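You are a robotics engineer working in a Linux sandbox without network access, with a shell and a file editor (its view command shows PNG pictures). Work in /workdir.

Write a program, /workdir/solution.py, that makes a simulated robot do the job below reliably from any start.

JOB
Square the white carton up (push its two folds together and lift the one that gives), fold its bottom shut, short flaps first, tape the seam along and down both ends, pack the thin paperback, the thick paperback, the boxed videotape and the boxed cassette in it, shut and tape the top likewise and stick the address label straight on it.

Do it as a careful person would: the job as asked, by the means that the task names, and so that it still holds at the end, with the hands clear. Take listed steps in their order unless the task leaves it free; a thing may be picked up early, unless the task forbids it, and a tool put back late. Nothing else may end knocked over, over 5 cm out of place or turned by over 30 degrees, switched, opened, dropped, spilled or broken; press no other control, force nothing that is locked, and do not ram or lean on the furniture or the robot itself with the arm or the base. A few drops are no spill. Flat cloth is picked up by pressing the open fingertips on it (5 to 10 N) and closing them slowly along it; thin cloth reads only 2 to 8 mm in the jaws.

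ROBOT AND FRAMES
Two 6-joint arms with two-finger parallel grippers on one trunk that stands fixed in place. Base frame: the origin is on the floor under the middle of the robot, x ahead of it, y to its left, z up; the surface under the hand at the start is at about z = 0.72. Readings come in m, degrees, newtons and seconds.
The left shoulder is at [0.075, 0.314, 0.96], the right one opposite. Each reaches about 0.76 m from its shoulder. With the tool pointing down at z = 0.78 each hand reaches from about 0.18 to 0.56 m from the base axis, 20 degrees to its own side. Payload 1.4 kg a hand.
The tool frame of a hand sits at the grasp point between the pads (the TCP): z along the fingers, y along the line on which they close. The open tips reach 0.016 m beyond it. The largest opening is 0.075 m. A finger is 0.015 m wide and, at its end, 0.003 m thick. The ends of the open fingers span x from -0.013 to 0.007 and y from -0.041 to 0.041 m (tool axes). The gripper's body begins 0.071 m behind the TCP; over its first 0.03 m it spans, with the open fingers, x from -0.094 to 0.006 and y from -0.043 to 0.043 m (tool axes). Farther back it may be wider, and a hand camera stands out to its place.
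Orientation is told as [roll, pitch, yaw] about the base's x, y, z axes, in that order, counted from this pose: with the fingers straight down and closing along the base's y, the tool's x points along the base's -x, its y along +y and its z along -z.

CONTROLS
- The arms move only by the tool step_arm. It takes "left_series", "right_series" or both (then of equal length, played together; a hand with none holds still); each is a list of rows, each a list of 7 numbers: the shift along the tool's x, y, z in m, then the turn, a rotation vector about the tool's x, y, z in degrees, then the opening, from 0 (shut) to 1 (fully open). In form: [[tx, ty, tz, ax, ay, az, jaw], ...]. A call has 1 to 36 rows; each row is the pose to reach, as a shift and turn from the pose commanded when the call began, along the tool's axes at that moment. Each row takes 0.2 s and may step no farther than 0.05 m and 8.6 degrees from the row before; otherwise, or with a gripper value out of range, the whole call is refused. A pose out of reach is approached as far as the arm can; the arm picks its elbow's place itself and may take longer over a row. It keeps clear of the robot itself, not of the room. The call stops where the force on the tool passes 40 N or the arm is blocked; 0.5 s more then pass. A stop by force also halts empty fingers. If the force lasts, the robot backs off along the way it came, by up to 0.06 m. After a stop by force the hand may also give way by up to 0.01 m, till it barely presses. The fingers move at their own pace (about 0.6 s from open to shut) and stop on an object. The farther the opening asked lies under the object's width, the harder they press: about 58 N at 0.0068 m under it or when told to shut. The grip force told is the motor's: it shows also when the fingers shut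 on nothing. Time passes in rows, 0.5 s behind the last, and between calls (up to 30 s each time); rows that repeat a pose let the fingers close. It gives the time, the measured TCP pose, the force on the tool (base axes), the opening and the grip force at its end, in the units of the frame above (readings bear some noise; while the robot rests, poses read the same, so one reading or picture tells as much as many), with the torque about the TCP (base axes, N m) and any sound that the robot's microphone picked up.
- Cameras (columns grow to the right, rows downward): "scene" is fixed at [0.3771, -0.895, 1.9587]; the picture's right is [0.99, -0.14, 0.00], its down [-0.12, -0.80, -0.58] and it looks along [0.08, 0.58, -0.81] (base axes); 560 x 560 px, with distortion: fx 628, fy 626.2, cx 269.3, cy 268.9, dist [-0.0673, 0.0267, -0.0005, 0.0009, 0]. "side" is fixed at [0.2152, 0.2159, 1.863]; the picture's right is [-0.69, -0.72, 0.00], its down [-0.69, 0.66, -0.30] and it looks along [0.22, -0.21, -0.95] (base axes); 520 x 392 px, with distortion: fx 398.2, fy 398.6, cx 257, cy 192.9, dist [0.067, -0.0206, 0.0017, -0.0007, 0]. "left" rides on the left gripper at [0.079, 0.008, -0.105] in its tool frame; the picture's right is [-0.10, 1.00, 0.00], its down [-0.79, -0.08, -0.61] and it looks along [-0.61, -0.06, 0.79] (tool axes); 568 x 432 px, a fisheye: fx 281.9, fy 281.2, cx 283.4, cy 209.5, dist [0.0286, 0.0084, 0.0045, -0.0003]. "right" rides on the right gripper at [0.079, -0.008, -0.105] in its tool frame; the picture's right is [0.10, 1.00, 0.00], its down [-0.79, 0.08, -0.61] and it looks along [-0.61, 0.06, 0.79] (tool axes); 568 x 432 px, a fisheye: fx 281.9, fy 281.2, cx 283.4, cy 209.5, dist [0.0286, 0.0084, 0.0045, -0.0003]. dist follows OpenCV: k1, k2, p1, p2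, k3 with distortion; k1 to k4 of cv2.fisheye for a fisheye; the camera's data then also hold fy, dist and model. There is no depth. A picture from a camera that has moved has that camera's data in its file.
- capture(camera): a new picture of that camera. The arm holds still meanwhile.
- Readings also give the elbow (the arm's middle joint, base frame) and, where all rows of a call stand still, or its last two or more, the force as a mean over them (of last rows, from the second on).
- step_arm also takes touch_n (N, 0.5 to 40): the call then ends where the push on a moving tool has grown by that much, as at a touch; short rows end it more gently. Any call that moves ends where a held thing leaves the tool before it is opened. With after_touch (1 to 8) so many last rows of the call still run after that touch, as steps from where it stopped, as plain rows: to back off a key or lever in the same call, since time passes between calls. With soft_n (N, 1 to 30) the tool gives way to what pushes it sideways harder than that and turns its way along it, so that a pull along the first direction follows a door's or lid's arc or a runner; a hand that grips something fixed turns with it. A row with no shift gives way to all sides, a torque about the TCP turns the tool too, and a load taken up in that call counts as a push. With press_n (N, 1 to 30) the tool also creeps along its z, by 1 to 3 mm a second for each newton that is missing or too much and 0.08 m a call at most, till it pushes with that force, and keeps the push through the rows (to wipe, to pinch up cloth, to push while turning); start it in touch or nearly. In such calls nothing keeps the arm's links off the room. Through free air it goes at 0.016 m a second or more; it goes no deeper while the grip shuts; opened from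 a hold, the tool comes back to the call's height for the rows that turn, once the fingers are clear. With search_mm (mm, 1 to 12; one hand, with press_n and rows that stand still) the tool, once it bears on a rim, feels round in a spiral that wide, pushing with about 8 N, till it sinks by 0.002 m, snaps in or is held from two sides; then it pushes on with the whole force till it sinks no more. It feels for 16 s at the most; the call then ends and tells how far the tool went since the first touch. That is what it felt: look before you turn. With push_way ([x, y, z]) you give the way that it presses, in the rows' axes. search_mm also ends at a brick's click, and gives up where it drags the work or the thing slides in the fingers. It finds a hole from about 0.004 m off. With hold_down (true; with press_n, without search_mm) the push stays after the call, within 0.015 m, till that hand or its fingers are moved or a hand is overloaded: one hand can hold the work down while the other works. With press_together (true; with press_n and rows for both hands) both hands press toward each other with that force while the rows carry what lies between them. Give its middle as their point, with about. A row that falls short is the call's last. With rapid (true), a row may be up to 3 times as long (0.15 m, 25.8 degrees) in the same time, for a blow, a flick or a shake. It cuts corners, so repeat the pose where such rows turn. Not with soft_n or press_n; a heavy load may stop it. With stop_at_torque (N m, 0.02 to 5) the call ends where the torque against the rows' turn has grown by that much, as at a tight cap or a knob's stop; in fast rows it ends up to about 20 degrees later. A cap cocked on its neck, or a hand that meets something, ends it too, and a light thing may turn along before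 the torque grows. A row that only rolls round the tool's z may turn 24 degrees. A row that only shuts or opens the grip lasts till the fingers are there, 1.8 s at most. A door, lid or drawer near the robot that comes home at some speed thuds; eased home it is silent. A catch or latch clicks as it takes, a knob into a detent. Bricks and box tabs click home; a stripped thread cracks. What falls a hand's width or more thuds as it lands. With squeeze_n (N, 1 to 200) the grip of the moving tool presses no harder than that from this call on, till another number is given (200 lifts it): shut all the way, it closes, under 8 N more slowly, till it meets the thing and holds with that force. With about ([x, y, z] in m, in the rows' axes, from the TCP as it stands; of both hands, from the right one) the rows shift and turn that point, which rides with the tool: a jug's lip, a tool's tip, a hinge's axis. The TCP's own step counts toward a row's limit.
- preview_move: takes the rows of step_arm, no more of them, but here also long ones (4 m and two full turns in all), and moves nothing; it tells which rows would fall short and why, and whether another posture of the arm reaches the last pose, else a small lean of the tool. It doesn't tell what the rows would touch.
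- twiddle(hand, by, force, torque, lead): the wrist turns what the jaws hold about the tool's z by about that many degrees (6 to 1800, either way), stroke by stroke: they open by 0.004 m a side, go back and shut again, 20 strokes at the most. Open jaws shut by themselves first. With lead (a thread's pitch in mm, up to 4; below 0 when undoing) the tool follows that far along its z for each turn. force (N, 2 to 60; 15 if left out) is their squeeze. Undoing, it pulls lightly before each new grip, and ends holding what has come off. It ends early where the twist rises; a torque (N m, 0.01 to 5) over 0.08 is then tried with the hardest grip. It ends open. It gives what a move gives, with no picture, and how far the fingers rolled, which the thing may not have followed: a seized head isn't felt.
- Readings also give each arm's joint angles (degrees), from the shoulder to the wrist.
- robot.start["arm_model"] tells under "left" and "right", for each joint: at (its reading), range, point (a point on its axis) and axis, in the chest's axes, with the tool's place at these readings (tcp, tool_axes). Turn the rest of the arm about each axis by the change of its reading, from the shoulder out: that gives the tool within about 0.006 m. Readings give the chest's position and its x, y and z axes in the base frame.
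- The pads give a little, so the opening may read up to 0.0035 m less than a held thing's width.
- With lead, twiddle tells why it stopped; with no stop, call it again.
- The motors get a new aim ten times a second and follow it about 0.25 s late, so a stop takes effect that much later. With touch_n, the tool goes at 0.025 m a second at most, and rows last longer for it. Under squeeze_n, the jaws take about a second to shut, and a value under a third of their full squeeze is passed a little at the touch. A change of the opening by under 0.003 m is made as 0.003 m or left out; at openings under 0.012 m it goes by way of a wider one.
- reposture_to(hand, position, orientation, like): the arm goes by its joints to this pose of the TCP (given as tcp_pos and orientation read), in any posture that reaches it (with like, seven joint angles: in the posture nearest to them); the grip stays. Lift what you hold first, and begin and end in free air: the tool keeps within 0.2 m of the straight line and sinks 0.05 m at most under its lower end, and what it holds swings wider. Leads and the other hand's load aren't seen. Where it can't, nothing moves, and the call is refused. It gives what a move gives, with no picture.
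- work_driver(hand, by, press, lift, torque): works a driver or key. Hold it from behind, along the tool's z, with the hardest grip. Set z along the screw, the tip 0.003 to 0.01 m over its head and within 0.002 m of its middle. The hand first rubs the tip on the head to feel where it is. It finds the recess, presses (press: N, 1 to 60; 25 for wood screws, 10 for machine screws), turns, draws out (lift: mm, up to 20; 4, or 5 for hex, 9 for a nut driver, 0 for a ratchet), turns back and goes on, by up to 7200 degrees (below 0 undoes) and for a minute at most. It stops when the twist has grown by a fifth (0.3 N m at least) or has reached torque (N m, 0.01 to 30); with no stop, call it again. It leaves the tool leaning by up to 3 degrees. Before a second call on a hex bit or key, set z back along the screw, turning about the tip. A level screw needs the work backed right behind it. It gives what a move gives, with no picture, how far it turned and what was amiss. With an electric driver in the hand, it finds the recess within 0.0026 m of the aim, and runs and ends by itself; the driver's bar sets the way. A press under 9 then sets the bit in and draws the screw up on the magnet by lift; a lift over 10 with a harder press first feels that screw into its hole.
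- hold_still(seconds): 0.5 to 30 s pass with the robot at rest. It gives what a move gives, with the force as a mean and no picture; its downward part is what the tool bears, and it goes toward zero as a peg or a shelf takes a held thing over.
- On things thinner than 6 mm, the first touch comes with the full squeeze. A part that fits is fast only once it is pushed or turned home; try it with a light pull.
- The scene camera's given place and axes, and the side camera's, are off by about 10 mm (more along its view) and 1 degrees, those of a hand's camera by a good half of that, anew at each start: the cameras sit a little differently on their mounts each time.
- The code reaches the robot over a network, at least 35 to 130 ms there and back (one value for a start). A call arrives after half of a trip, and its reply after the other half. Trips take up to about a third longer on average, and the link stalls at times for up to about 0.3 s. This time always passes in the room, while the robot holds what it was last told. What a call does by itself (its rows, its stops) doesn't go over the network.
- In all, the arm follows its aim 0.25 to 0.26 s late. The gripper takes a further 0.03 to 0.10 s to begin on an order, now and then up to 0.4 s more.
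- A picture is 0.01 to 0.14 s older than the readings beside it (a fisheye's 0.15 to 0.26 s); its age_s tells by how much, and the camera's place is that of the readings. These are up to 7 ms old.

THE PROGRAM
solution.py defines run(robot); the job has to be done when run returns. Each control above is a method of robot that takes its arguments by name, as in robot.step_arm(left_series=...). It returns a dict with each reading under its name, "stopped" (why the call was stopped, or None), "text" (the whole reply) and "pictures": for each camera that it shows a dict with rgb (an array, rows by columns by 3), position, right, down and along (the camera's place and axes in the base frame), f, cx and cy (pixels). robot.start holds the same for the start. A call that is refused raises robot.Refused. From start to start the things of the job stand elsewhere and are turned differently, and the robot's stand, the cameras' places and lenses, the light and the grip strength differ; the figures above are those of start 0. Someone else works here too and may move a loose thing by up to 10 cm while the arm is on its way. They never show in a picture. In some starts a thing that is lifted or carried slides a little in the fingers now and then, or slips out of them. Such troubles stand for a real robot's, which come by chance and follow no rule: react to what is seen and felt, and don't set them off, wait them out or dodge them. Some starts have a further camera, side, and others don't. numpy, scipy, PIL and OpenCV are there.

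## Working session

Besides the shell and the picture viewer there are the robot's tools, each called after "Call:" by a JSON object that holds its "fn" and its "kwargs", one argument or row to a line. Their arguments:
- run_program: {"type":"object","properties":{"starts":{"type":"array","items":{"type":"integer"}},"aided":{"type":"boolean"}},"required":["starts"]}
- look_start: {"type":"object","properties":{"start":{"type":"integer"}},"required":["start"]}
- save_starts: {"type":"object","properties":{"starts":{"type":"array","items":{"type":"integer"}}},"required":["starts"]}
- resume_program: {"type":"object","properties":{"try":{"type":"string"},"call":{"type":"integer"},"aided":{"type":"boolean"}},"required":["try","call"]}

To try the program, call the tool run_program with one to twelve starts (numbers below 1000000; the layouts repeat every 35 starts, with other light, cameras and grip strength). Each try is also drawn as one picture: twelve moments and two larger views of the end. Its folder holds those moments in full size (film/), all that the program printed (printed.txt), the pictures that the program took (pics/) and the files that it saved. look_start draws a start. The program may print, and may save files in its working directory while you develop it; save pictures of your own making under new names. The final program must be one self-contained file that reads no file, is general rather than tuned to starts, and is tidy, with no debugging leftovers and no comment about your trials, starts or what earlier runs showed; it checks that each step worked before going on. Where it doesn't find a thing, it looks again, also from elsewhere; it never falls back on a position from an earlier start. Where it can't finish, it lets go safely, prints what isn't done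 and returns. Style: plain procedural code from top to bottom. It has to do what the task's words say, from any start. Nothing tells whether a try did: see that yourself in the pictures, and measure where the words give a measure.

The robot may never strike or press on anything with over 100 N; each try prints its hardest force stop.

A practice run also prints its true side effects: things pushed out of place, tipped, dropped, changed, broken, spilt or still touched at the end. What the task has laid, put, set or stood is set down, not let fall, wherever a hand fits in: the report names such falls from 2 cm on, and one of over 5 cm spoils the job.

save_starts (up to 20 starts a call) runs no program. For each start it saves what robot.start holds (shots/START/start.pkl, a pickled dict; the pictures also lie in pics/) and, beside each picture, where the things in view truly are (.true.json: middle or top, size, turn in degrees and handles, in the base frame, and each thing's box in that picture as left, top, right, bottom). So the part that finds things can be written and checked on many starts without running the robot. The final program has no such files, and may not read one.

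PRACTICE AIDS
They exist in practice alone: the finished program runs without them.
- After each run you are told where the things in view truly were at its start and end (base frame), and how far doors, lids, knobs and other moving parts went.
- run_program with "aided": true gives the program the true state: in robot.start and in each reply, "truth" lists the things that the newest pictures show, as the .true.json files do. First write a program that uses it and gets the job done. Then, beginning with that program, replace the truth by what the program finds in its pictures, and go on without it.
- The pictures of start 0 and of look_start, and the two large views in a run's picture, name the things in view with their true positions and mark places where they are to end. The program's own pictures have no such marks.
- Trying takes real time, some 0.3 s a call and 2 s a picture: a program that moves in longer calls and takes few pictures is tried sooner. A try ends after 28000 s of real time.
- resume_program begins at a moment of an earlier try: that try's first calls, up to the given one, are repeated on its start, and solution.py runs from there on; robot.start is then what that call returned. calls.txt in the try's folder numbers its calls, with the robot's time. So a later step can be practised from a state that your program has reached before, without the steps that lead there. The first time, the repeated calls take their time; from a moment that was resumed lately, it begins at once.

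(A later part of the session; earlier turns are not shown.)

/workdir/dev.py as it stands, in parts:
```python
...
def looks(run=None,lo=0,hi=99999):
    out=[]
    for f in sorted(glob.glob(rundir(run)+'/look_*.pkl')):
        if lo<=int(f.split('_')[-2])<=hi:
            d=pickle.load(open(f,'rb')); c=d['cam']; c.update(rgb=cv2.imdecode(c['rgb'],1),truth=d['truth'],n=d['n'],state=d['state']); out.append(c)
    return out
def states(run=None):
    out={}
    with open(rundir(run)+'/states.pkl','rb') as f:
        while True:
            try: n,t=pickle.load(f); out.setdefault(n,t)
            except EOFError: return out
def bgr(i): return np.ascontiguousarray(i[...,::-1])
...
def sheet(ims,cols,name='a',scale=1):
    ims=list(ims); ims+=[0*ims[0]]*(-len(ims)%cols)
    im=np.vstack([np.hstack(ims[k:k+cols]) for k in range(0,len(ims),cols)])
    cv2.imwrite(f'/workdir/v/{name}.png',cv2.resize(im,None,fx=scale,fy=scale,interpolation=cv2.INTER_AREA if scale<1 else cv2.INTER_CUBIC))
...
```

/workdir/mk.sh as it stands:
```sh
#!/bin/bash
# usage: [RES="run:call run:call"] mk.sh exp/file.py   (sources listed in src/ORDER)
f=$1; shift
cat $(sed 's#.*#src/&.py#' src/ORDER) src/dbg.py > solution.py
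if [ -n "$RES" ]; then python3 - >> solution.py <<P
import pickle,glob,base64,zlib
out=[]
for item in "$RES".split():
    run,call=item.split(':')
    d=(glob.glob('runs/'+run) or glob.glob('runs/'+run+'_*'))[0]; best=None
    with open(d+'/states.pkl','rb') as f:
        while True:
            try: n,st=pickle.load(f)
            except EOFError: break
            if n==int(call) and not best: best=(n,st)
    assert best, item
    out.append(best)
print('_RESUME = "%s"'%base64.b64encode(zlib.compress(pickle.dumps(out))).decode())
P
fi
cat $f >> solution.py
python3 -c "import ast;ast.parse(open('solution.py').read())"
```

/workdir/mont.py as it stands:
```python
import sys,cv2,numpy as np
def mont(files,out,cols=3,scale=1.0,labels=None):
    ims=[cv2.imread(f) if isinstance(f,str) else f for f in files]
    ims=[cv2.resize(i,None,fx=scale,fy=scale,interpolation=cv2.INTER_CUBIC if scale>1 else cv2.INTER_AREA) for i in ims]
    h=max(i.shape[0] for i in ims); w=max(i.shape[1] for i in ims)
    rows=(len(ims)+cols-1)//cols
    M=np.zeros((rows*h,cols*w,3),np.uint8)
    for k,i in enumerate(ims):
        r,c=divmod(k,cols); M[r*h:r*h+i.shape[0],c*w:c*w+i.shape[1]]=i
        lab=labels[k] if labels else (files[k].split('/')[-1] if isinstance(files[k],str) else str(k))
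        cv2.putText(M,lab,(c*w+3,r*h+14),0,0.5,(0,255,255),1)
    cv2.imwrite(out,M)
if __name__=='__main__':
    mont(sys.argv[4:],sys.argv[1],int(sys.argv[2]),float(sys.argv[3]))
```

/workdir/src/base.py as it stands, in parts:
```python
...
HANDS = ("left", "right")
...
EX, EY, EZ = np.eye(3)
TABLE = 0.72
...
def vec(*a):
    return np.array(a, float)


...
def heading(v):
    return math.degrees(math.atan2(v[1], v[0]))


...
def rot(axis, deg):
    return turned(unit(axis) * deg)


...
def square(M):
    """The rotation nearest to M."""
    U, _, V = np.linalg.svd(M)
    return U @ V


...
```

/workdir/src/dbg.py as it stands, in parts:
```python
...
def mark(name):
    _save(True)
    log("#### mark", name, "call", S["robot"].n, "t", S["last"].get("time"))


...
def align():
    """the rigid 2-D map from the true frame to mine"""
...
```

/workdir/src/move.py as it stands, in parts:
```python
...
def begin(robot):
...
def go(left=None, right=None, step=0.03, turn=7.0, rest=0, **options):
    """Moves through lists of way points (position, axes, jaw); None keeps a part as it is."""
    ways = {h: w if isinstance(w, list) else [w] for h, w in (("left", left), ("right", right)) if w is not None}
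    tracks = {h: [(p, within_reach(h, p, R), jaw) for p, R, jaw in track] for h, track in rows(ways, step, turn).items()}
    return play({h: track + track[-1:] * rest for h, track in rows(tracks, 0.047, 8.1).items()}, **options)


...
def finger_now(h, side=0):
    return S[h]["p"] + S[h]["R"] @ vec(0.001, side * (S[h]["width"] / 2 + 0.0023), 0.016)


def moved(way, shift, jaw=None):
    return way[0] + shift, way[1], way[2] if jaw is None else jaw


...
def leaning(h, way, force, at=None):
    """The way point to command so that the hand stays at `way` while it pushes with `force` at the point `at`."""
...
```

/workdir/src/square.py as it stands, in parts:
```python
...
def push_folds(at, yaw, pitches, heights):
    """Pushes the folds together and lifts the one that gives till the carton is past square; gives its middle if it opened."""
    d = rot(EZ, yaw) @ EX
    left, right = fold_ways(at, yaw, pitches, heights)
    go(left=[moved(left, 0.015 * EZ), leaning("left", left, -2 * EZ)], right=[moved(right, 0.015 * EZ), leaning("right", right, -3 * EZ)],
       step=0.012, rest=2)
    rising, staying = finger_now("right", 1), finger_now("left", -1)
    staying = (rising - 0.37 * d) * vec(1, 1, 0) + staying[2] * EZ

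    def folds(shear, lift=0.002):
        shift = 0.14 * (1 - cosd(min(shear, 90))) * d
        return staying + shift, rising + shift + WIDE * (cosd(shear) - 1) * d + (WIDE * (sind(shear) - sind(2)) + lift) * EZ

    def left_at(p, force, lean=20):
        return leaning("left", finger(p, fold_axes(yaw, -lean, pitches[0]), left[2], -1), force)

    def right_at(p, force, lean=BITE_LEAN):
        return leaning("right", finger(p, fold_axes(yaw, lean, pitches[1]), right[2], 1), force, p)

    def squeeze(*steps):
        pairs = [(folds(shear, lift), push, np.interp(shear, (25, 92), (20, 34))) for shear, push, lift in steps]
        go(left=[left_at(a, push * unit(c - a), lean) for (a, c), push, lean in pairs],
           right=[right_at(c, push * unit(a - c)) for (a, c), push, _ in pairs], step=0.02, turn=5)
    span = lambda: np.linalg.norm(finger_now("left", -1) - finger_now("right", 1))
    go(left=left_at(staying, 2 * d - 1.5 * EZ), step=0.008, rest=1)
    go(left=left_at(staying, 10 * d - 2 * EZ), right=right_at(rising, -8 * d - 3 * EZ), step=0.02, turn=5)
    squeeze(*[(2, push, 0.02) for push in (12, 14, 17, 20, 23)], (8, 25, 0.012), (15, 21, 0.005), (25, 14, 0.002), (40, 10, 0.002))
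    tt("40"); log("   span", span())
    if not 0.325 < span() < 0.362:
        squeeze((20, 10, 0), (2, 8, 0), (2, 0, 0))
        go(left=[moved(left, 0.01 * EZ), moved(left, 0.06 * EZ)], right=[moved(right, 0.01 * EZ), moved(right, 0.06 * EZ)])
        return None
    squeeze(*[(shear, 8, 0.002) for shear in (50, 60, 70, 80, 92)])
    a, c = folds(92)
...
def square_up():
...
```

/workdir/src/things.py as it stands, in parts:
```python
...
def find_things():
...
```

```bash
cd /workdir && cat src/dbg.py dev.py dry.py dry_extra.py lg.sh; cat /tmp/sq.py; ls runs | tail -12
```

```text
# ---------------------------------------------------------------- debugging
import pickle as _pickle, base64 as _b64, zlib as _zlib
np.set_printoptions(precision=4, suppress=True, linewidth=200)
_shots = [0]
_RESUME = None


def log(*a):
    a = [round(float(x), 4) if isinstance(x, (float, np.floating)) else x for x in a]
    with open("log.txt", "a") as f:
        print(*a, file=f)


def show(tag, hands=HANDS):
    r = S["last"]
    out = f"[{tag}] t={r.get('time')} {(r.get('stopped') or '')[:70]}"
    for h in hands:
        m = S[h]
        out += f"\n   {h[0]} p={m['p']} err={np.round((m['p'] - m['aim'][0]) * 1000)} rerr={np.round(rotvec(m['R'] @ m['aim'][1].T))} F={m['force']} w={m['width']} q={np.round(m['q'])}"
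    log(out)


def snap(*names):
    return [look(n) for n in names or S["fixed"] if n in S]


def truth():
    return S["truth"]


def tt(tag=""):
    out = f"   T {tag} t={S['last'].get('time')}:"
    parts = []
    for n, t in truth().items():
        if not t.get("fresh"):
            continue
        if n == "white carton":
            out += f" C{t['centre']} yaw {t['yaw']} tilt {t['tilt']};"
        elif "now" in t:
            w = n.split()
            parts.append(f"{w[3][0]}{w[2][0]}={t['now']:g}")
    log(out, " ".join(sorted(parts)))


class _Proxy:
    def __init__(self, robot, n):
        self._r, self.n, self.start, self.Refused = robot, n, robot.start, robot.Refused

    def __getattr__(self, name):
        f = getattr(self._r, name)

        def call(**kw):
            _save()
            r = f(**kw)
            self.n += 1
            _seen(r)
            if r.get("stopped") and "as much as was asked" not in r["stopped"]:
                log("   !! call", self.n, name, r["stopped"][:150])
            if "sound" in r.get("text", "") or "heard" in r.get("text", ""):
                log("   ~~ call", self.n, [l for l in r["text"].split("\n") if "sound" in l or "heard" in l])
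            return r
        return call


def _seen(r):
    for t in S.setdefault("truth", {}).values():
        t["fresh"] = False
    for t in r.get("truth") or []:
        S["truth"][t["name"]] = dict(t, fresh=True)


_saved = set()
def _save(force=False):
    if S["robot"].n in _saved and not force:
        return
    _saved.add(S["robot"].n)
    st = {k: v for k, v in S.items() if k not in ("robot", "cams")}
    st["last"] = {k: v for k, v in st["last"].items() if k != "pictures"}
    with open("states.pkl", "ab") as f:
        _pickle.dump((S["robot"].n, st), f)


_play = play
def play(tracks, **options):
    _save()
    return _play(tracks, **options)


def mark(name):
    _save(True)
    log("#### mark", name, "call", S["robot"].n, "t", S["last"].get("time"))


_begin = begin
def begin(robot):
    if _RESUME:
        states = _pickle.loads(_zlib.decompress(_b64.b64decode(_RESUME)))
        key = lambda r: np.r_[r["left_joint angles"], r["right_joint angles"], r["time"]]
        n, st = min(states, key=lambda s: np.abs(key(s[1]["last"]) - key(robot.start)).sum())
        S.update(st)
        S["robot"] = _Proxy(robot, n)
        note(robot.start if "left_joint angles" in robot.start else S["last"])
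    else:
        _begin(_Proxy(robot, 0))
    _seen(robot.start)
    return S["robot"]


_look = look
def look(h):
    cam = _look(h)
    ok, jpg = cv2.imencode(".png", cam["rgb"])
    _pickle.dump(dict(cam=dict(cam, rgb=jpg), truth=S.get("truth"), n=S["robot"].n, state={k: v for k, v in S.items() if k not in ('robot', 'last', 'truth')}), open(f"look_{S['robot'].n:04d}_{h}.pkl", "wb"))
    return cam


def align():
    """the rigid 2-D map from the true frame to mine"""
    T = truth()
    if "address label" not in T:
        return
    a = [T["address label"]["centre"], T["blue tape gun"]["handles"][0], (vec(*T["thin paperback"]["centre"]) + T["boxed cassette"]["centre"]) / 2]
    a, b = np.array(a)[:, :2], np.array([S["label"][0], S["gun"][0], S["rack"][0]])[:, :2]
    R = square((b - b.mean(0)).T @ (a - a.mean(0)))
    S["frame"] = (R, b.mean(0) - R @ a.mean(0))


def mine(p):
    R, t = S.get("frame", (np.eye(2), 0))
    return np.r_[R @ np.array(p[:2]) + t, p[2]]


def check(tag, hands=()):
    """the standing carton's estimate against the truth"""
    c, T = S["carton"], truth()
    out = f"   [{tag}] t={S['last'].get('time')} n={S['robot'].n} at {np.round(c['at'] * 1000)} az {heading(c['R'][:, 0]):.1f} sh {c['shear']:.0f} fl {np.round(c['flaps'][0])} seen {c.get('seen', 0):.2f}"
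    t = T.get("white carton")
    if t and t["fresh"]:
        R, _ = S.get("frame", (np.eye(2), 0))
        w = mine(t["centre"]); k = 1 if (w - c["at"]) @ c["R"][:, 1] > 0 else 3
        mid, _, o = wall(c, k)
        out += f" | err {np.round(1000 * (mid + o * CARD / 2 - w) @ c['R'])} {wrapped(heading(c['R'][:, 0]) - t['yaw'] - heading(R[:, 0]), 180):.1f} tilt {t['tilt']}"
    end = "top" if S.get("packed") else "bottom"
    out += " | " + " ".join(f"{n.split()[2][0]}{t['now']:.0f}" for n, t in sorted(T.items()) if t["fresh"] and (end + " flap" in n or "left wall" in n))
    log(out)
    for h in hands:
        top = c["at"] + HIGH / 2 * c["R"][:, 2]
        log("       ", h[0], "tip", np.round(1000 * (finger_now(h) - top) @ c["R"]), "err", np.round(1000 * (S[h]["p"] - S[h]["aim"][0]) @ c["R"]),
            "rerr", np.round(rotvec(S[h]["R"] @ S[h]["aim"][1].T) @ c["R"]), "F", np.round(S[h]["force"] @ c["R"]), "w", S[h]["width"])


def true_grip():
    """the hand's pose in the gun's frame, from the truth"""
    g, r = truth()["blue tape gun"], S["right"]
    h = mine(g["handles"][0]); u = unit(mine(g["centre"]) - h)
    y = r["R"][:, 1] * np.sign(S["grip"][1][1, 1]); y = unit(y - u * (y @ u))
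    Rg = np.column_stack([u, y, np.cross(u, y)]) @ rot(EZ, -math.degrees(math.atan2(0.018, 0.0925)))
    return Rg.T @ (r["p"] - h), Rg.T @ r["R"]


def tg(tag):
    g = truth().get("blue tape gun")
    if not g or not g["fresh"]:
        return log("   G", tag, "unseen", "w", S["right"]["width"])
    G, mineG = true_grip(), S["grip"]
    log("   G", tag, "n", S["robot"].n, "handle", np.round(1000 * mine(g["handles"][0])), g["yaw"], g["tilt"], "w", S["right"]["width"], "grip", np.round(1000 * mineG[0]), "true", np.round(1000 * G[0]),
        "rot", np.round(rotvec(G[1] @ mineG[1].T), 1), "err", np.round(1000 * (S["right"]["p"] - S["right"]["aim"][0])), "q", np.round(S["right"]["q"]))


def report(step):
    snap("side" if "side" in S else "scene"); g = S["grip"]; a = roller_now(); R = S["carton"]["R"]
    if "blue tape gun" in truth():
        S["grip"] = true_grip()
    b = roller_now(); X = (S["right"]["R"] @ S["grip"][1].T)[:, 0]; S["grip"] = g
    t = truth().get("white carton"); err = ""
    if t and t["fresh"]:
        c = S["carton"]; w = mine(t["centre"]); mid, _, o = wall(c, 1 if (w - c["at"]) @ R[:, 1] > 0 else 3)
        err = np.round(1000 * (w - mid - o * CARD / 2) @ R), t["yaw"]
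    log("   R", S["robot"].n, np.round(vec(*step) * (1000, 1000, 1, 1, 1)), "is", np.round(1000 * a), np.round(1000 * b), "beta", round(heading((-X[2], -X @ R[:, 0]))), "trim", np.round(S["trim"] * 1000), "carton", *err)


def ti(tag, names=ITEMS, rel=False):
    """the items' true places"""
    out = f"   I {tag} n={S['robot'].n}:"
    for n in names:
        t = truth().get(n)
        if t and t["fresh"]:
            p = mine(t["centre"])
            if rel:
                out += f" {n.split()[rel - 1][:5]} {np.round(1000 * (p - rim_at(0, 0, -HIGH + CARD)) @ S['carton']['R'])} y{wrapped(t['yaw'] - heading(S['carton']['R'][:, 0]), 180):.0f} t{t['tilt']}"
            else:
                out += f" {np.round(1000 * p)} y{t['yaw']} t{t['tilt']}"
    log(out)


def tl(rel=0):
    t = truth().get("address label")
    if not t or not t["fresh"]:
        return log("   A unseen")
    p = mine(t["centre"]); c = S["carton"]
    log("   A", S["robot"].n, np.round(1000 * ((p - rim_at(0, 0, CARD)) @ c["R"] if rel else p)), "yaw", wrapped(t["yaw"] + 90 - rel * heading(c["R"][:, 0]), 180), "tilt", t["tilt"], t["size"], t.get("foot_top_z"), {k: v for k, v in t.items() if k not in "name centre size yaw tilt foot_top_z fresh".split()})
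import pickle,glob,sys,json,time
for _n in open('/workdir/src/ORDER').read().split(): exec(compile(open(f'/workdir/src/{_n}.py').read(),f'/workdir/src/{_n}.py','exec'))
np.set_printoptions(precision=4, suppress=True, linewidth=200)
sys.path.insert(0,'/workdir')
from mont import mont
def start(s): return pickle.load(open(f'/workdir/shots/{s}/start.pkl','rb'))
def rundir(run=None):
    if not run: return sorted(glob.glob('/workdir/runs/*'))[-1]
    return (glob.glob('/workdir/runs/'+run) or glob.glob('/workdir/runs/'+run+'_*'))[0]
def looks(run=None,lo=0,hi=99999):
    out=[]
    for f in sorted(glob.glob(rundir(run)+'/look_*.pkl')):
        if lo<=int(f.split('_')[-2])<=hi:
            d=pickle.load(open(f,'rb')); c=d['cam']; c.update(rgb=cv2.imdecode(c['rgb'],1),truth=d['truth'],n=d['n'],state=d['state']); out.append(c)
    return out
def states(run=None):
    out={}
    with open(rundir(run)+'/states.pkl','rb') as f:
        while True:
            try: n,t=pickle.load(f); out.setdefault(n,t)
            except EOFError: return out
def bgr(i): return np.ascontiguousarray(i[...,::-1])
def true_things(s):
    out={}
    for f in sorted(glob.glob(f'/workdir/shots/{s}/pics/*.true.json')):
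        for t in json.load(open(f))['things']: out[t['name']]=t
    return out
def sheet(ims,cols,name='a',scale=1):
    ims=list(ims); ims+=[0*ims[0]]*(-len(ims)%cols)
    im=np.vstack([np.hstack(ims[k:k+cols]) for k in range(0,len(ims),cols)])
    cv2.imwrite(f'/workdir/v/{name}.png',cv2.resize(im,None,fx=scale,fy=scale,interpolation=cv2.INTER_AREA if scale<1 else cv2.INTER_CUBIC))
load_arms(start(9))
def surveys(*runs):
    DS=pickle.load(open('/workdir/old/survey060.pkl','rb')) if not runs else {}
    for d in sorted(sum([glob.glob(f'/workdir/runs/{r}_*/survey.pkl') for r in runs or ['*']],[])):
        run=d.split('/')[-2]; s=int(run.split('start')[1])
        if s in DS: continue
        C=looks(run)[:18]
        for c,(a,R) in zip(C,pickle.load(open(d,'rb'))): c['at'],c['R']=a,R
        DS[s]=C
    for C in DS.values():
        for c in C: c.setdefault('name',c.get('hand'))
    return DS
LAYOUTS=pickle.load(open('/workdir/old/layouts.pkl','rb'))
def draw(cam,c,kind=None):
    im=bgr(cam['rgb']).copy() if kind is None else cv2.cvtColor(np.uint8(card_paint(cam)*255),cv2.COLOR_GRAY2BGR)
    im[cam['hidden']>0]//=2
    w,n=outline(cam,c); px=project(cam,rims(c).reshape(-1,3))
    for p in px[w]: cv2.circle(im,(int(p[0]*16),int(p[1]*16)),16,(0,0,255),-1,shift=4)
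    return im

def setup(s):
    """room from the truth of a layout"""
    S.clear(); load_arms(start(s)); T=LAYOUTS[s]
    S["room"]={"table": [box((0.6, 0, TABLE - 0.05), (0.75, 2, 0.1)), box((-0.1, 0, 0.68), (0.4, 0.8, 0.4))]}
    flat=lambda p: vec(p[0],p[1],TABLE)
    l=T['address label']; lab=(flat(l['centre']),(l['yaw']+180)%180-90); put('label',lab)
    put('board',(beside(lab,0.065,0.068),lab[1])); put('gun',(beside(S['board'],-0.094,0.053),lab[1]+2))
    a,b=vec(*T['thin paperback']['centre']),vec(*T['boxed cassette']['centre']); rack=(flat((a+b)/2),math.degrees(math.atan2(*(b-a)[1::-1]))-90); put('rack',rack)
    for n,i in ITEMS.items(): put(n,(beside(rack,0,i['slot']),rack[1]))
    if 'white carton' in T:
        c=T['white carton']; put_carton(lying(vec(*c['centre'])+rot(EZ,c['yaw'])@vec(0.075,0,0),c['yaw'],2))
    else:
        w=T.get('white carton left wall') or T['white carton back wall']; ax=w['axis']; yaw=math.degrees(math.atan2(ax[1],ax[0]))+90
        put_carton(lying(vec(*w['centre'])+rot(EZ,yaw)@vec(0.11 if 'left' in w['name'] else -0.075,0,0),yaw,2))
    S['edge']=0.29
    for h in HANDS: S[h]['mount']=(vec(0.079,0,-0.105),np.eye(3))
def plan_view(extra=(),size=380):
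    im=np.full((size*3//5,size,3),255,np.uint8); k=size/1.3
    pt=lambda p:(int((0.65-p[1])*k),int((0.9-p[0])*k))
    for col,boxes in [((150,150,150),obstacles('table','carton')),((0,160,0),S['room'].get('carton',[]))]+list(extra):
        for c,h,R in boxes:
            P=c+(np.array(list(np.ndindex(2,2,2)))*2-1)*h@R.T
            cv2.polylines(im,[cv2.convexHull(np.array([pt(p) for p in P]))],True,col,1)
    return im
"""dry run of solution.py from its embedded resume state(s) with a perfect robot and no pictures"""
import sys, os, pickle, base64, zlib, numpy as np, traceback, time
os.makedirs('/tmp/dry', exist_ok=True); src = open('/workdir/solution.py').read(); os.chdir('/tmp/dry')
def dry(k):
    G = {}; exec(compile(src, '/workdir/solution.py', 'exec'), G); S = G['S']
    sts = pickle.loads(zlib.decompress(base64.b64decode(G['_RESUME'])))
    if k >= len(sts): return False
    n, st = sts[k]; warn = {}
    def where():
        return '<'.join(f"{f.name}:{f.lineno}" for f in traceback.extract_stack()[::-1] if f.filename.endswith('solution.py') and f.name not in ('play', 'go', 'call', 'run', '<lambda>', 'travel', '<listcomp>', '<dictcomp>'))[:70]
    class R:
        Refused = RuntimeError
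        start = st['last']; t = st['last']['time']; calls = 0; pics = 0
        def reply(s):
            r = dict(stopped=None, text='heard: rip snap', time=round(s.t, 1)); s.calls += 1
            for h in G['HANDS']:
                q = np.zeros(7); q[G['JOINTS']] = S[h]['sent']
                r.update({h + '_joint angles': q, h + '_width': max(S[h]['jaw'] * 0.075, 0.022 if "take_gun" in where() else G["ITEMS"][next(f for f, _ in traceback.walk_stack(None) if f.f_code.co_name == "grip_item").f_locals["name"]]["size"][1] - 0.002 if "grip_item" in where() else 0.003), h + '_wrist_force': np.zeros(3)})
            return r
        def step_arm(s, left_series=None, right_series=None, **o):
            for h, rows in (('left', left_series), ('right', right_series)):
                if rows:
                    a = np.array([[0] * 7] + rows); d = np.diff(a, axis=0)
                    assert np.isfinite(a).all() and len(rows) <= 36 and np.linalg.norm(d[:, :3], axis=1).max() <= 0.05 and 0 <= a[:, 6].min() and a[:, 6].max() <= 1, rows
                    if max(np.linalg.norm(G['rotvec'](G['turned'](p[3:6]).T @ G['turned'](q[3:6]))) for p, q in zip(a, a[1:])) > 8.6: warn[where()] = 'TURN'
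            s.t += 0.5 + 0.2 * len(left_series or right_series); return s.reply()
        def hold_still(s, seconds): s.t += seconds; return s.reply()
    wr = G['within_reach']
    play = G['play']
    def played(tracks, **o):
        for h, tr in tracks.items():
            room = min(G['solve'](h, p, Rr)[1] for p, Rr, j in tr)
            g = {name: min(G['gap'](G['arm_balls'](h, p, Rr, j), b) for p, Rr, j in tr[::2]) for name, b in S['room'].items() if name not in ('carton', 'table') and b}
            near = min(g, key=g.get)
            if room < 4.5 or g[near] < 0.004: warn[where() + ' ' + h[0]] = f"room {room:.0f} {near} {g[near]*1000:.0f}"
        ends = {h: tracks[h][-1] if h in tracks else S[h]['aim'] + (S[h]['jaw'],) for h in G['HANDS']}
        b = G['between'](*[G['arm_balls'](h, *w) for h, w in ends.items()])
        if b < 0.012: warn[where() + ' arms'] = f"{b*1000:.0f}"
        return play(tracks, **o)
    r = R()
    def look(name): r.pics += 1; return dict(name=name)
    G.update(play=played, look=look, has_moved=lambda *a, **k: False, fit_carton=lambda cams, c, **k: dict(c, seen=0.9),
             spot_of=lambda name, cams, centre, reach, yaw=0, *a, **k: (G['vec'](centre[0], centre[1], 0.72), yaw), log=lambda *a: print(*a) if os.environ.get("V") and "~~" not in str(a[0]) else None, check=lambda *a, **k: None, tt=lambda *a: None, tg=lambda *a: None, ti=lambda *a, **k: None, report=lambda *a: None, true_grip=lambda: S["grip"])
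    if os.path.exists('/workdir/dry_extra.py'): exec(open('/workdir/dry_extra.py').read(), G)
    t = time.time()
    try: G['run'](r)
    except Exception: print(''.join(traceback.format_exc().splitlines(True)[-7:]))
    for w, v in warn.items(): print('  ', w, v)
    print(f"dry {k}: calls {r.calls} pictures {r.pics} sim {r.t:.0f}s cpu {time.time() - t:.0f}s done {S.get('done')}")
    return True
k = 0
while dry(k): k += 1
recognise = lambda cam, name, poses, reach: (poses[len(poses) // 2], 0.8)
lettering = lambda *a: (0, 0)
in_hand = lambda name, grip: grip
find = lambda cams, shapes, centre, reach, yaw=0, turn=0: (centre, yaw, 0.5)
tl = lambda *a: None
#!/bin/bash
# usage: lg.sh [run-glob] ; env W width, X flaps to drop, G grep -v pattern
for d in $(ls -d runs/${1:-$(ls runs | tail -1 | cut -d_ -f1)}*); do echo "== $d"
cat $d/log.txt | grep -Ev "${G:-^$}" | sed -E "s/ ${X:-t}[bflr]=[-0-9.]+//g; s/ w[br]=[-0-9.]+//g; s/ tilt 90//; s/\. +/ /g; s/\.\]/]/g; s/  +/ /g; s/\b0\.([0-9])/.\1/g" | cut -c1-${W:-150}; done
exec(open('dev.py').read())
def sq(run,lo,hi):
  st=states(run)
  c=st[lo]['carton']; R=rot(EZ,heading(c['R'][:,0])); at=c['at']*vec(1,1,0)+TABLE*EZ
  for n in range(lo,hi):
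    if n in st:
        S.update(st[n]); l=S['last']; out=f"{n} {l['time']} {(l['stopped'] or '')[:18]}"
        for h,side in zip(HANDS,(-1,1)):
            m=S[h]; out+=f" |{h[0]} in {np.round(1000*(finger_now(h,side)-at)@R)} out {np.round(1000*(finger_now(h,-side)-at)@R)} e {np.round(1000*(m['p']-m['aim'][0])@R)} F{np.round(m['force']@R)} q{np.round(m['q'])}"
        print(out.replace('. ',' ').replace('.]',']').replace('   ',' ').replace('  ',' '))
for a in sys.argv[1:]:
    r,lo,hi=a.split(':'); print(r); sq(r,int(lo),int(hi))
077_start9
078_start9
079_start9
080_start9
081_start9
082_start9
083_start9
084_start9
085_start0
085_start1
085_start2
085_start3
```

```bash
cd /workdir && grep -n "mark\|span\|room\|fit\|!!" runs/085_start2/log.txt | cut -c1-170 | head -30; python3 /tmp/sq.py 085_start2:46:58 085_start1:46:60 | cut -c1-260
```

```text
6:#### mark found call 29 t 39.2
7:   room -0.0161 [0.39  0.024 0.72 ] -89.5
10:   room 0.0063 [0.3997 0.0423 0.72  ] -109.402
11:#### mark placed call 46 t 76.8
12:   !! call 53 step_arm stopped in row 7 (right hand): the force on the tool passed its limit at 40 N (the readings are from after the stop); the commanded pose is now 
14:   span 0.2864
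16:   room 0.009 [0.3907 0.0393 0.72  ] -108.652
17:#### mark placed call 64 t 103.5
19:   span 0.284
21:   room 0.0078 [0.3937 0.0373 0.72  ] -108.902
22:#### mark placed call 82 t 129.8
23:   !! call 89 step_arm stopped in row 7 (right hand): the force on the tool passed its limit at 47 N (the readings are from after the stop); the commanded pose is now 
25:   span 0.285
27:   room 0.004 [0.3917 0.0323 0.72  ] -109.152
30:   room 0.0111 [0.3937 0.0463 0.72  ] -109.402
31:#### mark placed call 117 t 177.0
32:   !! call 124 step_arm stopped in row 7 (right hand): the force on the tool passed its limit at 44 N (the readings are from after the stop); the commanded pose is now
34:   span 0.286
085_start2
46 76.8 |l in [-110 -139 265] out [-115 -137 265] e [ 1 2 -1] F[ 1 0 -1] q[ 20 -18 118 52 80 -17] |r in [252 -5 267] out [255 -1 267] e [-2 6 1] F[-3 1 2] q[ 20 -18 118 52 81 -17]
47 81.7 |l in [-194 2 54] out [-204 2 50] e [-1 2 0] F[ 2 -6 1] q[ 4 58 66 62 72 -17] |r in [254 -8 266] out [256 -4 266] e [-1 4 0] F[-2 1 1] q[ 20 -19 118 52 81 -17]
48 84.9 |l in [-194 3 53] out [-203 3 50] e [-1 3 0] F[ 2 -7 2] q[ 4 58 65 62 71 -17] |r in [197 -7 56] out [215 -7 48] e [ 4 -6 -2] F[-1 0 3] q[ 19 13 148 -6 81 43]
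49 84.9 |l in [-194 3 53] out [-203 3 50] e [-1 3 0] F[ 2 -7 2] q[ 4 58 65 62 71 -17] |r in [197 -7 56] out [215 -7 48] e [ 4 -6 -2] F[-1 0 3] q[ 19 13 148 -6 81 43]
50 84.9 |l in [-194 3 53] out [-203 3 50] e [-1 3 0] F[ 2 -7 2] q[ 4 58 65 62 71 -17] |r in [197 -7 56] out [215 -7 48] e [ 4 -6 -2] F[-1 0 3] q[ 19 13 148 -6 81 43]
51 84.9 |l in [-194 3 53] out [-203 3 50] e [-1 3 0] F[ 2 -7 2] q[ 4 58 65 62 71 -17] |r in [197 -7 56] out [215 -7 48] e [ 4 -6 -2] F[-1 0 3] q[ 19 13 148 -6 81 43]
52 84.9 |l in [-194 3 53] out [-203 3 50] e [-1 3 0] F[ 2 -7 2] q[ 4 58 65 62 71 -17] |r in [197 -7 56] out [215 -7 48] e [ 4 -6 -2] F[-1 0 3] q[ 19 13 148 -6 81 43]
53 87.2 stopped in row 7 ( |l in [-193 -2 5] out [-203 -2 2] e [0 0 0] F[-0 2 -1] q[ 4 63 67 56 71 -17] |r in [199 -7 9] out [217 -7 1] e [0 0 0] F[ 3 1 -0] q[ 19 26 149 -20 81 44]
54 88.8 |l in [-167 -12 6] out [-177 -12 2] e [-2 -4 1] F[-3 6 -3] q[ 6 59 75 52 71 -14] |r in [199 -7 9] out [217 -7 1] e [0 0 0] F[2 1 0] q[ 19 26 149 -20 81 44]
55 89.8 |l in [-140 -9 16] out [-150 -9 12] e [-4 1 3] F[ 0 -1 -0] q[ 7 60 74 53 64 -12] |r in [186 -5 17] out [203 -5 8] e [ 7 -1 -3] F[-1 3 -4] q[ 20 25 151 -25 79 45]
56 93.0 |l in [-101 -11 25] out [-110 -12 20] e [ 1 -1 3] F[-0 2 -3] q[10 59 76 52 58 -7] |r in [170 -5 117] out [187 -5 106] e [-2 0 -1] F[-0 -1 -3] q[ 20 2 145 0 77 48]
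57 95.4 |l in [-167 -6 10] out [-177 -7 6] e [2 1 4] F[ 2 -5 2] q[ 6 60 73 52 69 -14] |r in [193 -5 13] out [211 -5 4] e [-6 2 4] F[-0 -0 2] q[ 20 25 151 -24 81 45]
085_start1
46 81.6 |l in [-165 -179 266] out [-169 -177 266] e [-0 3 1] F[1 3 1] q[ 19 -17 117 52 80 -18] |r in [206 -71 268] out [209 -68 268] e [-2 4 2] F[-3 3 1] q[ 20 -20 118 53 80 -17]
47 87.0 |l in [-195 -1 54] out [-205 -1 51] e [-2 -1 1] F[ 1 -8 1] q[ 9 64 53 65 71 -8] |r in [207 -73 266] out [210 -69 266] e [-1 3 0] F[-1 1 0] q[ 20 -20 119 53 80 -17]
48 90.0 |l in [-193 -0 54] out [-203 -0 51] e [-0 -0 1] F[ 1 -8 1] q[ 9 65 52 65 71 -8] |r in [196 -2 58] out [214 -2 50] e [ 3 -2 0] F[-0 0 3] q[ 4 18 138 1 74 26]
49 90.0 |l in [-193 -0 54] out [-203 -0 51] e [-0 -0 1] F[ 1 -8 1] q[ 9 65 52 65 71 -8] |r in [196 -2 58] out [214 -2 50] e [ 3 -2 0] F[-0 0 3] q[ 4 18 138 1 74 26]
50 90.0 |l in [-193 -0 54] out [-203 -0 51] e [-0 -0 1] F[ 1 -8 1] q[ 9 65 52 65 71 -8] |r in [196 -2 58] out [214 -2 50] e [ 3 -2 0] F[-0 0 3] q[ 4 18 138 1 74 26]
51 90.0 |l in [-193 -0 54] out [-203 -0 51] e [-0 -0 1] F[ 1 -8 1] q[ 9 65 52 65 71 -8] |r in [196 -2 58] out [214 -2 50] e [ 3 -2 0] F[-0 0 3] q[ 4 18 138 1 74 26]
52 90.0 |l in [-193 -0 54] out [-203 -0 51] e [-0 -0 1] F[ 1 -8 1] q[ 9 65 52 65 71 -8] |r in [196 -2 58] out [214 -2 50] e [ 3 -2 0] F[-0 0 3] q[ 4 18 138 1 74 26]
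53 92.9 |l in [-194 -1 3] out [-204 -1 -1] e [ 1 -1 2] F[0 1 1] q[ 9 70 53 59 71 -8] |r in [195 -6 9] out [213 -6 1] e [-2 -2 4] F[ 4 -2 17] q[ 4 29 140 -11 73 27]
54 94.6 |l in [-176 -8 -0] out [-186 -8 -4] e [-7 -1 -3] F[-3 8 -0] q[11 68 59 56 71 -6] |r in [195 -6 9] out [213 -6 1] e [-2 -2 4] F[ 5 -2 17] q[ 4 29 140 -11 73 27]
55 95.6 |l in [-174 -10 -1] out [-183 -10 -4] e [-32 -2 -11] F[-12 7 0] q[11 68 60 55 71 -5] |r in [198 -6 8] out [215 -6 1] e [19 1 -8] F[11 3 6] q[ 4 29 141 -13 73 27]
56 98.7 |l in [-145 -7 1] out [-154 -7 -2] e [-37 1 -17] F[-10 3 -2] q[14 68 60 54 69 -2] |r in [190 -0 101] out [207 -0 93] e [ 18 7 -11] F[9 0 1] q[ 5 9 137 8 74 28]
57 100.9 |l in [-22 -9 15] out [-30 -9 9] e [-13 -2 -8] F[-3 -5 0] q[23 68 62 46 53 9] |r in [173 -10 156] out [190 -10 147] e [ 3 -0 -2] F[ 4 -2 -2] q[ 7 3 130 22 72 30]
58 102.4 |l in [-30 -6 7] out [-39 -6 1] e [ 4 -0 4] F[ 1 -8 2] q[23 69 62 45 55 9] |r in [177 -11 154] out [195 -11 145] e [-7 5 7] F[-1 2 7] q[ 7 3 130 24 73 30]
59 104.8 |l in [-90 -2 211] out [-100 -2 207] e [ 4 2 -2] F[-0 4 -0] q[20 50 43 79 68 5] |r in [177 -11 154] out [195 -11 145] e [-7 5 7] F[-0 -0 6] q[ 7 3 130 24 73 30]
```

```bash
cd /workdir && sed -i 's/ q{np.round(m\[.q.\])}//' /tmp/sq.py && python3 /tmp/sq.py 085_start2:71:75 085_start2:89:93 085_start0:40:60 085_start3:40:62 | awk '{k=$2; if (k!=p) print; p=k}' | grep -v " 26[0-9]\]" | cut -c1-200
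```

```text
71 114.1 |l in [-194 3 7] out [-202 3 4] e [0 2 7] F[ 0 -1 2] |r in [200 -7 7] out [215 -7 0] e [ 1 -3 3] F[16 -4 34]
72 115.7 |l in [-166 -11 8] out [-174 -11 5] e [-3 -4 1] F[-2 5 -2] |r in [200 -6 7] out [216 -7 -0] e [ 1 -3 3] F[14 -2 34]
73 116.7 |l in [-141 -9 16] out [-148 -9 12] e [-5 1 -0] F[ 0 -1 -1] |r in [201 -7 8] out [216 -6 1] e [ 20 -3 -10] F[10 1 11]
74 119.7 |l in [-101 -10 26] out [-108 -11 21] e [ 1 -1 2] F[-2 6 -3] |r in [168 -5 118] out [182 -5 109] e [-5 -1 2] F[ 2 -1 -4]
085_start2
89 140.1 stopped in row 7 ( |l in [-192 -0 7] out [-204 -0 3] e [0 0 0] F[-1 5 -2] |r in [201 -7 9] out [222 -7 0] e [0 0 0] F[ 4 -3 9]
90 141.7 |l in [-169 -13 8] out [-180 -13 3] e [-6 -5 0] F[-3 6 -2] |r in [201 -7 9] out [222 -7 0] e [ 0 -0 -0] F[ 3 -1 8]
91 142.7 |l in [-137 -11 16] out [-148 -12 11] e [-2 -1 0] F[-3 7 -2] |r in [201 -6 10] out [222 -6 0] e [ 19 -1 -10] F[14 -1 25]
92 145.9 |l in [-99 -12 26] out [-109 -13 19] e [ 1 -2 2] F[-0 -2 -1] |r in [170 -3 119] out [189 -3 107] e [-4 2 1] F[-1 -1 -2]
085_start0
40 73.7 |l in [-84 24 60] out [-87 28 60] e [ 2 2 -4] F[ 0 2 -3] |r in [ 49 -119 60] out [ 54 -119 60] e [-0 1 -3] F[ 0 -1 -3]
48 87.8 |l in [-157 86 51] out [-164 93 47] e [-4 -0 -2] F[-2 -4 1] |r in [ 134 -176 59] out [ 147 -188 51] e [-1 -6 1] F[-1 -1 3]
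53 90.2 |l in [-155 87 3] out [-163 93 -0] e [-1 -1 3] F[1 1 1] |r in [ 131 -178 10] out [ 144 -190 2] e [-5 -3 5] F[ 4 -6 22]
54 91.8 |l in [-147 72 2] out [-155 78 -2] e [-6 8 -1] F[ 2 10 3] |r in [ 131 -178 10] out [ 144 -190 2] e [-5 -3 5] F[ 4 -7 21]
55 92.8 |l in [-144 68 2] out [-151 74 -2] e [-23 24 -9] F[-4 13 3] |r in [ 132 -179 10] out [ 145 -190 2] e [ 15 -10 -8] F[10 -5 6]
56 95.8 |l in [-123 47 1] out [-130 53 -2] e [-26 25 -17] F[-5 10 -2] |r in [ 132 -173 103] out [ 145 -184 95] e [ 20 -7 -10] F[ 6 -5 2]
57 97.9 |l in [-32 -38 18] out [-38 -33 12] e [-9 5 -5] F[-2 1 0] |r in [ 110 -168 156] out [ 123 -180 147] e [ 1 -4 -3] F[ 1 -3 -2]
58 99.3 |l in [-39 -27 7] out [-45 -22 1] e [ 2 -2 4] F[-0 -1 2] |r in [ 115 -170 155] out [ 128 -182 147] e [-2 8 7] F[-1 -3 6]
59 101.7 |l in [-76 15 211] out [-83 22 207] e [ 7 -0 -3] F[ 1 1 -2] |r in [ 114 -170 155] out [ 127 -182 146] e [-2 8 7] F[-0 -2 4]
085_start3
40 75.4 |l in [-141 -19 59] out [-144 -15 59] e [ 1 3 -4] F[-0 0 -3] |r in [ 46 -63 63] out [ 50 -63 63] e [-0 2 -3] F[-0 0 -3]
48 88.1 |l in [-222 21 54] out [-232 24 50] e [-3 5 0] F[-3 -5 2] |r in [152 -94 58] out [170 -99 50] e [ 0 -3 -0] F[ 1 -0 1]
53 90.5 |l in [-224 16 4] out [-233 19 0] e [-2 -1 3] F[-1 -1 4] |r in [150 -96 10] out [ 167 -101 1] e [-4 -3 4] F[-0 -4 12]
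54 92.1 |l in [-205 6 4] out [-215 8 1] e [-5 1 0] F[-3 -6 3] |r in [150 -96 10] out [ 167 -101 2] e [-4 -2 4] F[ 1 -4 12]
55 93.1 |l in [-205 7 4] out [-214 10 1] e [-29 10 -9] F[-5 10 3] |r in [153 -96 9] out [ 169 -100 1] e [22 3 -6] F[10 -2 6]
56 96.2 |l in [-176 1 7] out [-185 3 3] e [-34 13 -15] F[-9 4 -0] |r in [147 -94 100] out [164 -98 92] e [ 24 3 -10] F[ 9 -2 2]
57 98.4 |l in [-59 -35 18] out [-67 -33 12] e [-13 4 -9] F[-9 -6 0] |r in [125 -93 157] out [142 -98 148] e [ 4 2 -1] F[ 4 5 -0]
58 99.8 |l in [-69 -32 7] out [-77 -30 1] e [2 0 3] F[1 1 2] |r in [128 -95 154] out [ 145 -100 145] e [-5 6 5] F[-0 -1 4]
59 102.1 |l in [-124 -14 211] out [-134 -11 206] e [ 3 2 -4] F[ 1 1 -2] |r in [129 -95 154] out [ 146 -100 145] e [-4 6 5] F[1 0 4]
60 105.7 stopped in row 10 |l in [-126 -16 212] out [-135 -14 208] e [0 0 0] F[-1 -1 -1] |r in [ 39 -77 112] out [ 57 -82 108] e [0 0 0] F[2 1 7]
61 116.3 |l in [-126 -16 212] out [-135 -14 208] e [0 0 0] F[ 0 0 -0] |r in [ 38 -77 113] out [ 57 -82 110] e [-0 -0 2] F[0 1 2]
```

```bash
cd /workdir && cat > /tmp/a.py <<'E'
exec(open('dev.py').read())
for run in ('085_start2','085_start1','085_start0','085_start3'):
    C=looks(run,48,54); st=states(run); s=st[52]; c=s['carton']; R=rot(EZ,heading(c['R'][:,0])); F=s['frame']
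    T=C[-1]['state'] ; tr=s['truth']
    print(run, c['at'], heading(c['R'][:,0]), 'frame', round(heading(F[0][:,0]),2), F[1].round(4), {h:s[h]['offset'].round(1) for h in HANDS})
    for n,t in tr.items():
        if 'carton' in n and 'flap' not in n:
            p=np.r_[F[0]@t['centre'][:2]+F[1],t['centre'][2]]
            print('   ',n,np.round(1000*(p-c['at']*vec(1,1,0)-TABLE*EZ)@R),t.get('yaw'),t.get('now'),t.get('size'))
C=looks('085_start2',48,54)
print([(c['name'],c['n']) for c in C])
sheet([bgr(c['rgb']) for c in C if c['name'] in HANDS][:2],2)
E
rm -f v/a.png; python3 /tmp/a.py
```

```text
085_start2 [0.3997 0.0423 0.7261] -109.40201687444937 frame 0.18 [-0.0016  0.0022] {'left': array([ 0.5,  0.2, -0.2, -1.2,  1.7,  3.3]), 'right': array([-0.4,  0.6,  0.4, -0.5, -2.3,  5. ])}
    white carton [-73.  -5.   2.] -110.0 None [0.22, 0.126, 0.004]Traceback (most recent call last):
  File "/tmp/a.py", line 8, in <module>
    p=np.r_[F[0]@t['centre'][:2]+F[1],t['centre'][2]]
                 ~^^^^^^^^^^
KeyError: 'centre'
```

View /workdir/v/a.png

```text
The path /workdir/v/a.png does not exist. Please provide a valid path.
```

```bash
cd /workdir && sed -i "s/if 'carton' in n and 'flap' not in n:/if n=='white carton':/" /tmp/a.py && python3 /tmp/a.py
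```

```text
085_start2 [0.3997 0.0423 0.7261] -109.40201687444937 frame 0.18 [-0.0016  0.0022] {'left': array([ 0.5,  0.2, -0.2, -1.2,  1.7,  3.3]), 'right': array([-0.4,  0.6,  0.4, -0.5, -2.3,  5. ])}
    white carton [-73.  -5.   2.] -110.0 None [0.22, 0.126, 0.004]
085_start1 [ 0.4339 -0.0145  0.7261] -105.88544518968251 frame -0.79 [-0.0017  0.0019] {'left': array([ 0.9, -0. , -0. , -3.7, -0.1,  1.8]), 'right': array([-0.8,  0.6,  0. ,  2. , -0.4,  2.5])}
    white carton [-73.  -2.   2.] -105.0 None [0.22, 0.126, 0.004]
085_start0 [ 0.441  -0.0409  0.7261] -108.43045762460699 frame 0.05 [-0.0088 -0.0027] {'left': array([ 0.3, -0.8,  0.7,  1.1,  0.9, -0.6]), 'right': array([ 1.1,  0.8, -0.1,  0.7,  3.8, -3. ])}
    white carton [-75.  -3.   2.] -108.0 None [0.22, 0.126, 0.004]
085_start3 [ 0.4061 -0.1277  0.7261] -100.72170545079045 frame 0.53 [-0.0111 -0.0011] {'left': array([-0.5, -0.1,  0.4,  3.2, -0.7, -1.7]), 'right': array([ 0.2, -0.1,  0.1,  0.3, -1.1,  1.5])}
    white carton [-78.  -1.   2.] -101.0 None [0.22, 0.126, 0.004]
[('scene', 49), ('side', 50), ('left', 51), ('right', 52)]
```

View /workdir/v/a.png

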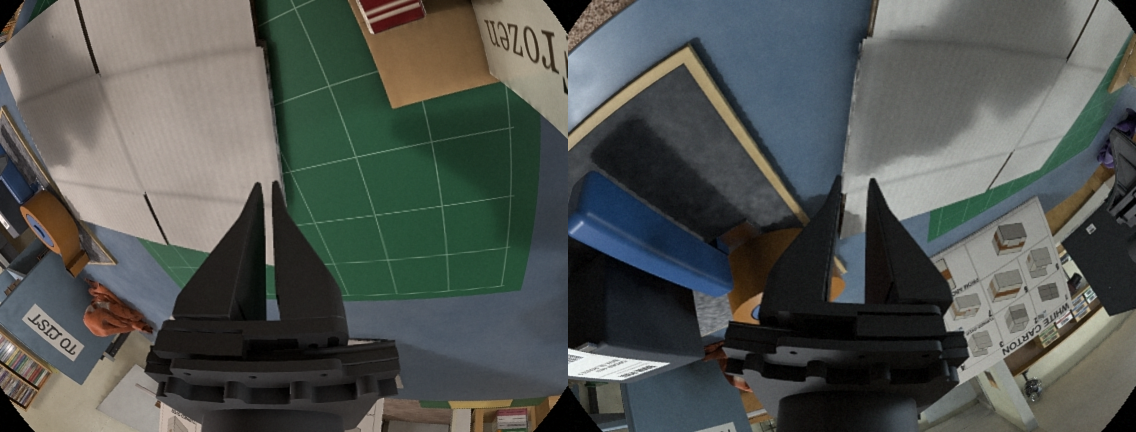

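```bash
cd /workdir && python3 - <<'E'
import re
p='src/square.py'; s=open(p).read()
old=s[s.index('    go(left=[moved(left, 0.015 * EZ), leaning("left", left, -2 * EZ)]'):s.index('    rising, staying =')]
new='''    go(left=[moved(left, 0.015 * EZ), leaning("left", moved(left, -0.004 * EZ), -6 * EZ)], right=[moved(right, 0.015 * EZ), moved(right, 0.006 * EZ)],
       step=0.012, rest=1)
    for _ in range(3):
        go(right=moved(right, -0.006 * EZ), step=0.0008, touch_n=7)
        if finger_now("right", -1)[2] < TABLE + 0.0035:
            break
'''
s=s.replace(old,new)
s=s.replace('''    go(left=left_at(staying, 2 * d - 1.5 * EZ), step=0.008, rest=1)
    go(left=left_at(staying, 10 * d - 2 * EZ), right''','''    go(left=left_at(staying, 5 * d - 5 * EZ), step=0.008, rest=1)
    go(left=left_at(staying, 11 * d - 4 * EZ), right''')
open(p,'w').write(s)
E
cat > exp/t1.py <<'E'


def run(robot):
    robot = begin(robot)
    if "gun" not in S:
        find_things(); align()
    square_up()
    mark("square")
E
RES="085_start2:46 085_start1:46 085_start0:46 085_start3:46" ./mk.sh exp/t1.py; grep -h "mark placed" runs/085_start*/log.txt | head -8; sed -n 1,12p runs/085_start2/calls.txt | cut -c1-150
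```

```text
#### mark placed call 46 t 79.5
#### mark placed call 46 t 81.6
#### mark placed call 46 t 76.8
#### mark placed call 64 t 103.5
#### mark placed call 82 t 129.8
#### mark placed call 117 t 177.0
#### mark placed call 46 t 81.0
1 0.1 s capture
2 0.1 s capture
3 4.7 s step_arm
4 4.8 s capture
5 4.9 s capture
6 9.3 s step_arm
7 9.3 s capture
8 9.4 s capture
9 12.6 s step_arm
10 12.7 s capture
11 12.8 s capture
12 18.5 s step_arm
```

Call:
{"fn": "resume_program", "kwargs": {
  "try": "085_start2",
  "call": 46,
  "aided": true
}}

```text
start 2: the program ran to its end; ended at 145 s after 41 calls; force stops 0; side effects: none; picture: runs/086_start2/film.png
truly, at the start (base frame, m): white carton middle [0.394, 0.095, 0.722], turned -90.0 degrees; thin paperback middle [0.353, 0.474, 0.782], turned -88.0 degrees; white carton inside top [0.337, 0.095, 0.798], turned -90.0 degrees; thick paperback middle [0.356, 0.418, 0.783], turned -88.0 degrees; boxed videotape middle [0.358, 0.359, 0.78], turned -88.0 degrees; boxed cassette middle [0.361, 0.306, 0.763], turned -88.0 degrees; address label middle [0.345, -0.398, 0.803], turned -90.0 degrees; blue tape gun middle [0.409, -0.256, 0.757], turned 2.0 degrees; label feeder middle [0.371, -0.398, 0.765], turned -90.0 degrees; taping board middle [0.41, -0.33, 0.724], turned -90.0 degrees; white carton right wall middle [0.394, -0.09, 0.724], turned to 2.0 degrees (shut 90.0, open 0.0); white carton right top flap middle [0.492, -0.09, 0.724], turned to -0.0 degrees (shut 90.0, open 0.0); white carton right bottom flap middle [0.297, -0.09, 0.724], turned to -0.0 degrees (shut 90.0, open 0.0); white carton back wall middle [0.394, -0.055, 0.731], turned to 178.0 degrees (shut 90.0, open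 0.0); order rack middle [0.357, 0.39, 0.735], turned -88.0 degrees; white carton back top flap middle [0.496, -0.055, 0.731], turned to 0.0 degrees (shut 90.0, open 0.0)
truly, at the end (base frame, m): white carton middle [0.371, -0.02, 0.722], turned -111.0 degrees; thin paperback middle [0.353, 0.474, 0.782], turned -88.0 degrees; thick paperback middle [0.356, 0.418, 0.783], turned -88.0 degrees; boxed videotape middle [0.358, 0.359, 0.78], turned -88.0 degrees; boxed cassette middle [0.361, 0.306, 0.763], turned -88.0 degrees; address label middle [0.345, -0.398, 0.803], turned -90.0 degrees; white carton back bottom flap middle [0.278, 0.021, 0.875], turned to 0.0 degrees (shut 90.0, open 0.0); white carton right wall middle [0.331, -0.122, 0.799], turned to 91.7 degrees (shut 90.0, open 0.0); white carton left bottom flap middle [0.321, 0.122, 0.799], turned to 0.0 degrees (shut 90.0, open 0.0); white carton back wall middle [0.372, -0.015, 0.875], turned to 88.3 degrees (shut 90.0, open 0.0); white carton right top flap middle [0.422, -0.157, 0.799], turned to 0.3 degrees (shut 90.0, open 0.0); white carton right bottom flap middle [0.24, -0.087, 0.799], turned to 0.0 degrees (shut 90.0, open 0.0); white carton back top flap middle [0.467, -0.052, 0.875], turned to 0.0 degrees (shut 90.0, open 0.0); white carton left wall middle [0.412, 0.087, 0.799], turned to 91.7 degrees (shut 90.0, open 0.0); blue tape gun middle [0.409, -0.256, 0.757], turned 2.0 degrees; label feeder middle [0.371, -0.398, 0.765], turned -90.0 degrees
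truly, parts that move: white carton right wall turns from 90 (shut) to 0 (open) degrees: 2 at the start, 2 to 135.1 on the way, 91.7 at the end; white carton right top flap turns from 90 (shut) to 0 (open) degrees: -0 at the start, -0 to 0.3 on the way, 0.3 at the end; white carton right bottom flap turns from 90 (shut) to 0 (open) degrees: -0 at the start, -0 to -0 on the way, 0 at the end; white carton back wall turns from 90 (shut) to 0 (open) degrees: 178 at the start, 45 to 178 on the way, 88.3 at the end; white carton back top flap turns from 90 (shut) to 0 (open) degrees: 0 at the start, 0 to 0 on the way, 0 at the end; white carton back bottom flap turns from 90 (shut) to 0 (open) degrees: 0 at the start, 0 to 0 on the way, 0 at the end; white carton front bottom flap turns from 90 (shut) to 0 (open) degrees: 0 at the start, 0 to 0.1 on the way, 0.1 at the end; white carton left bottom flap turns from 90 (shut) to 0 (open) degrees: 0 at the start, 0 to 0 on the way, 0 at the end
```

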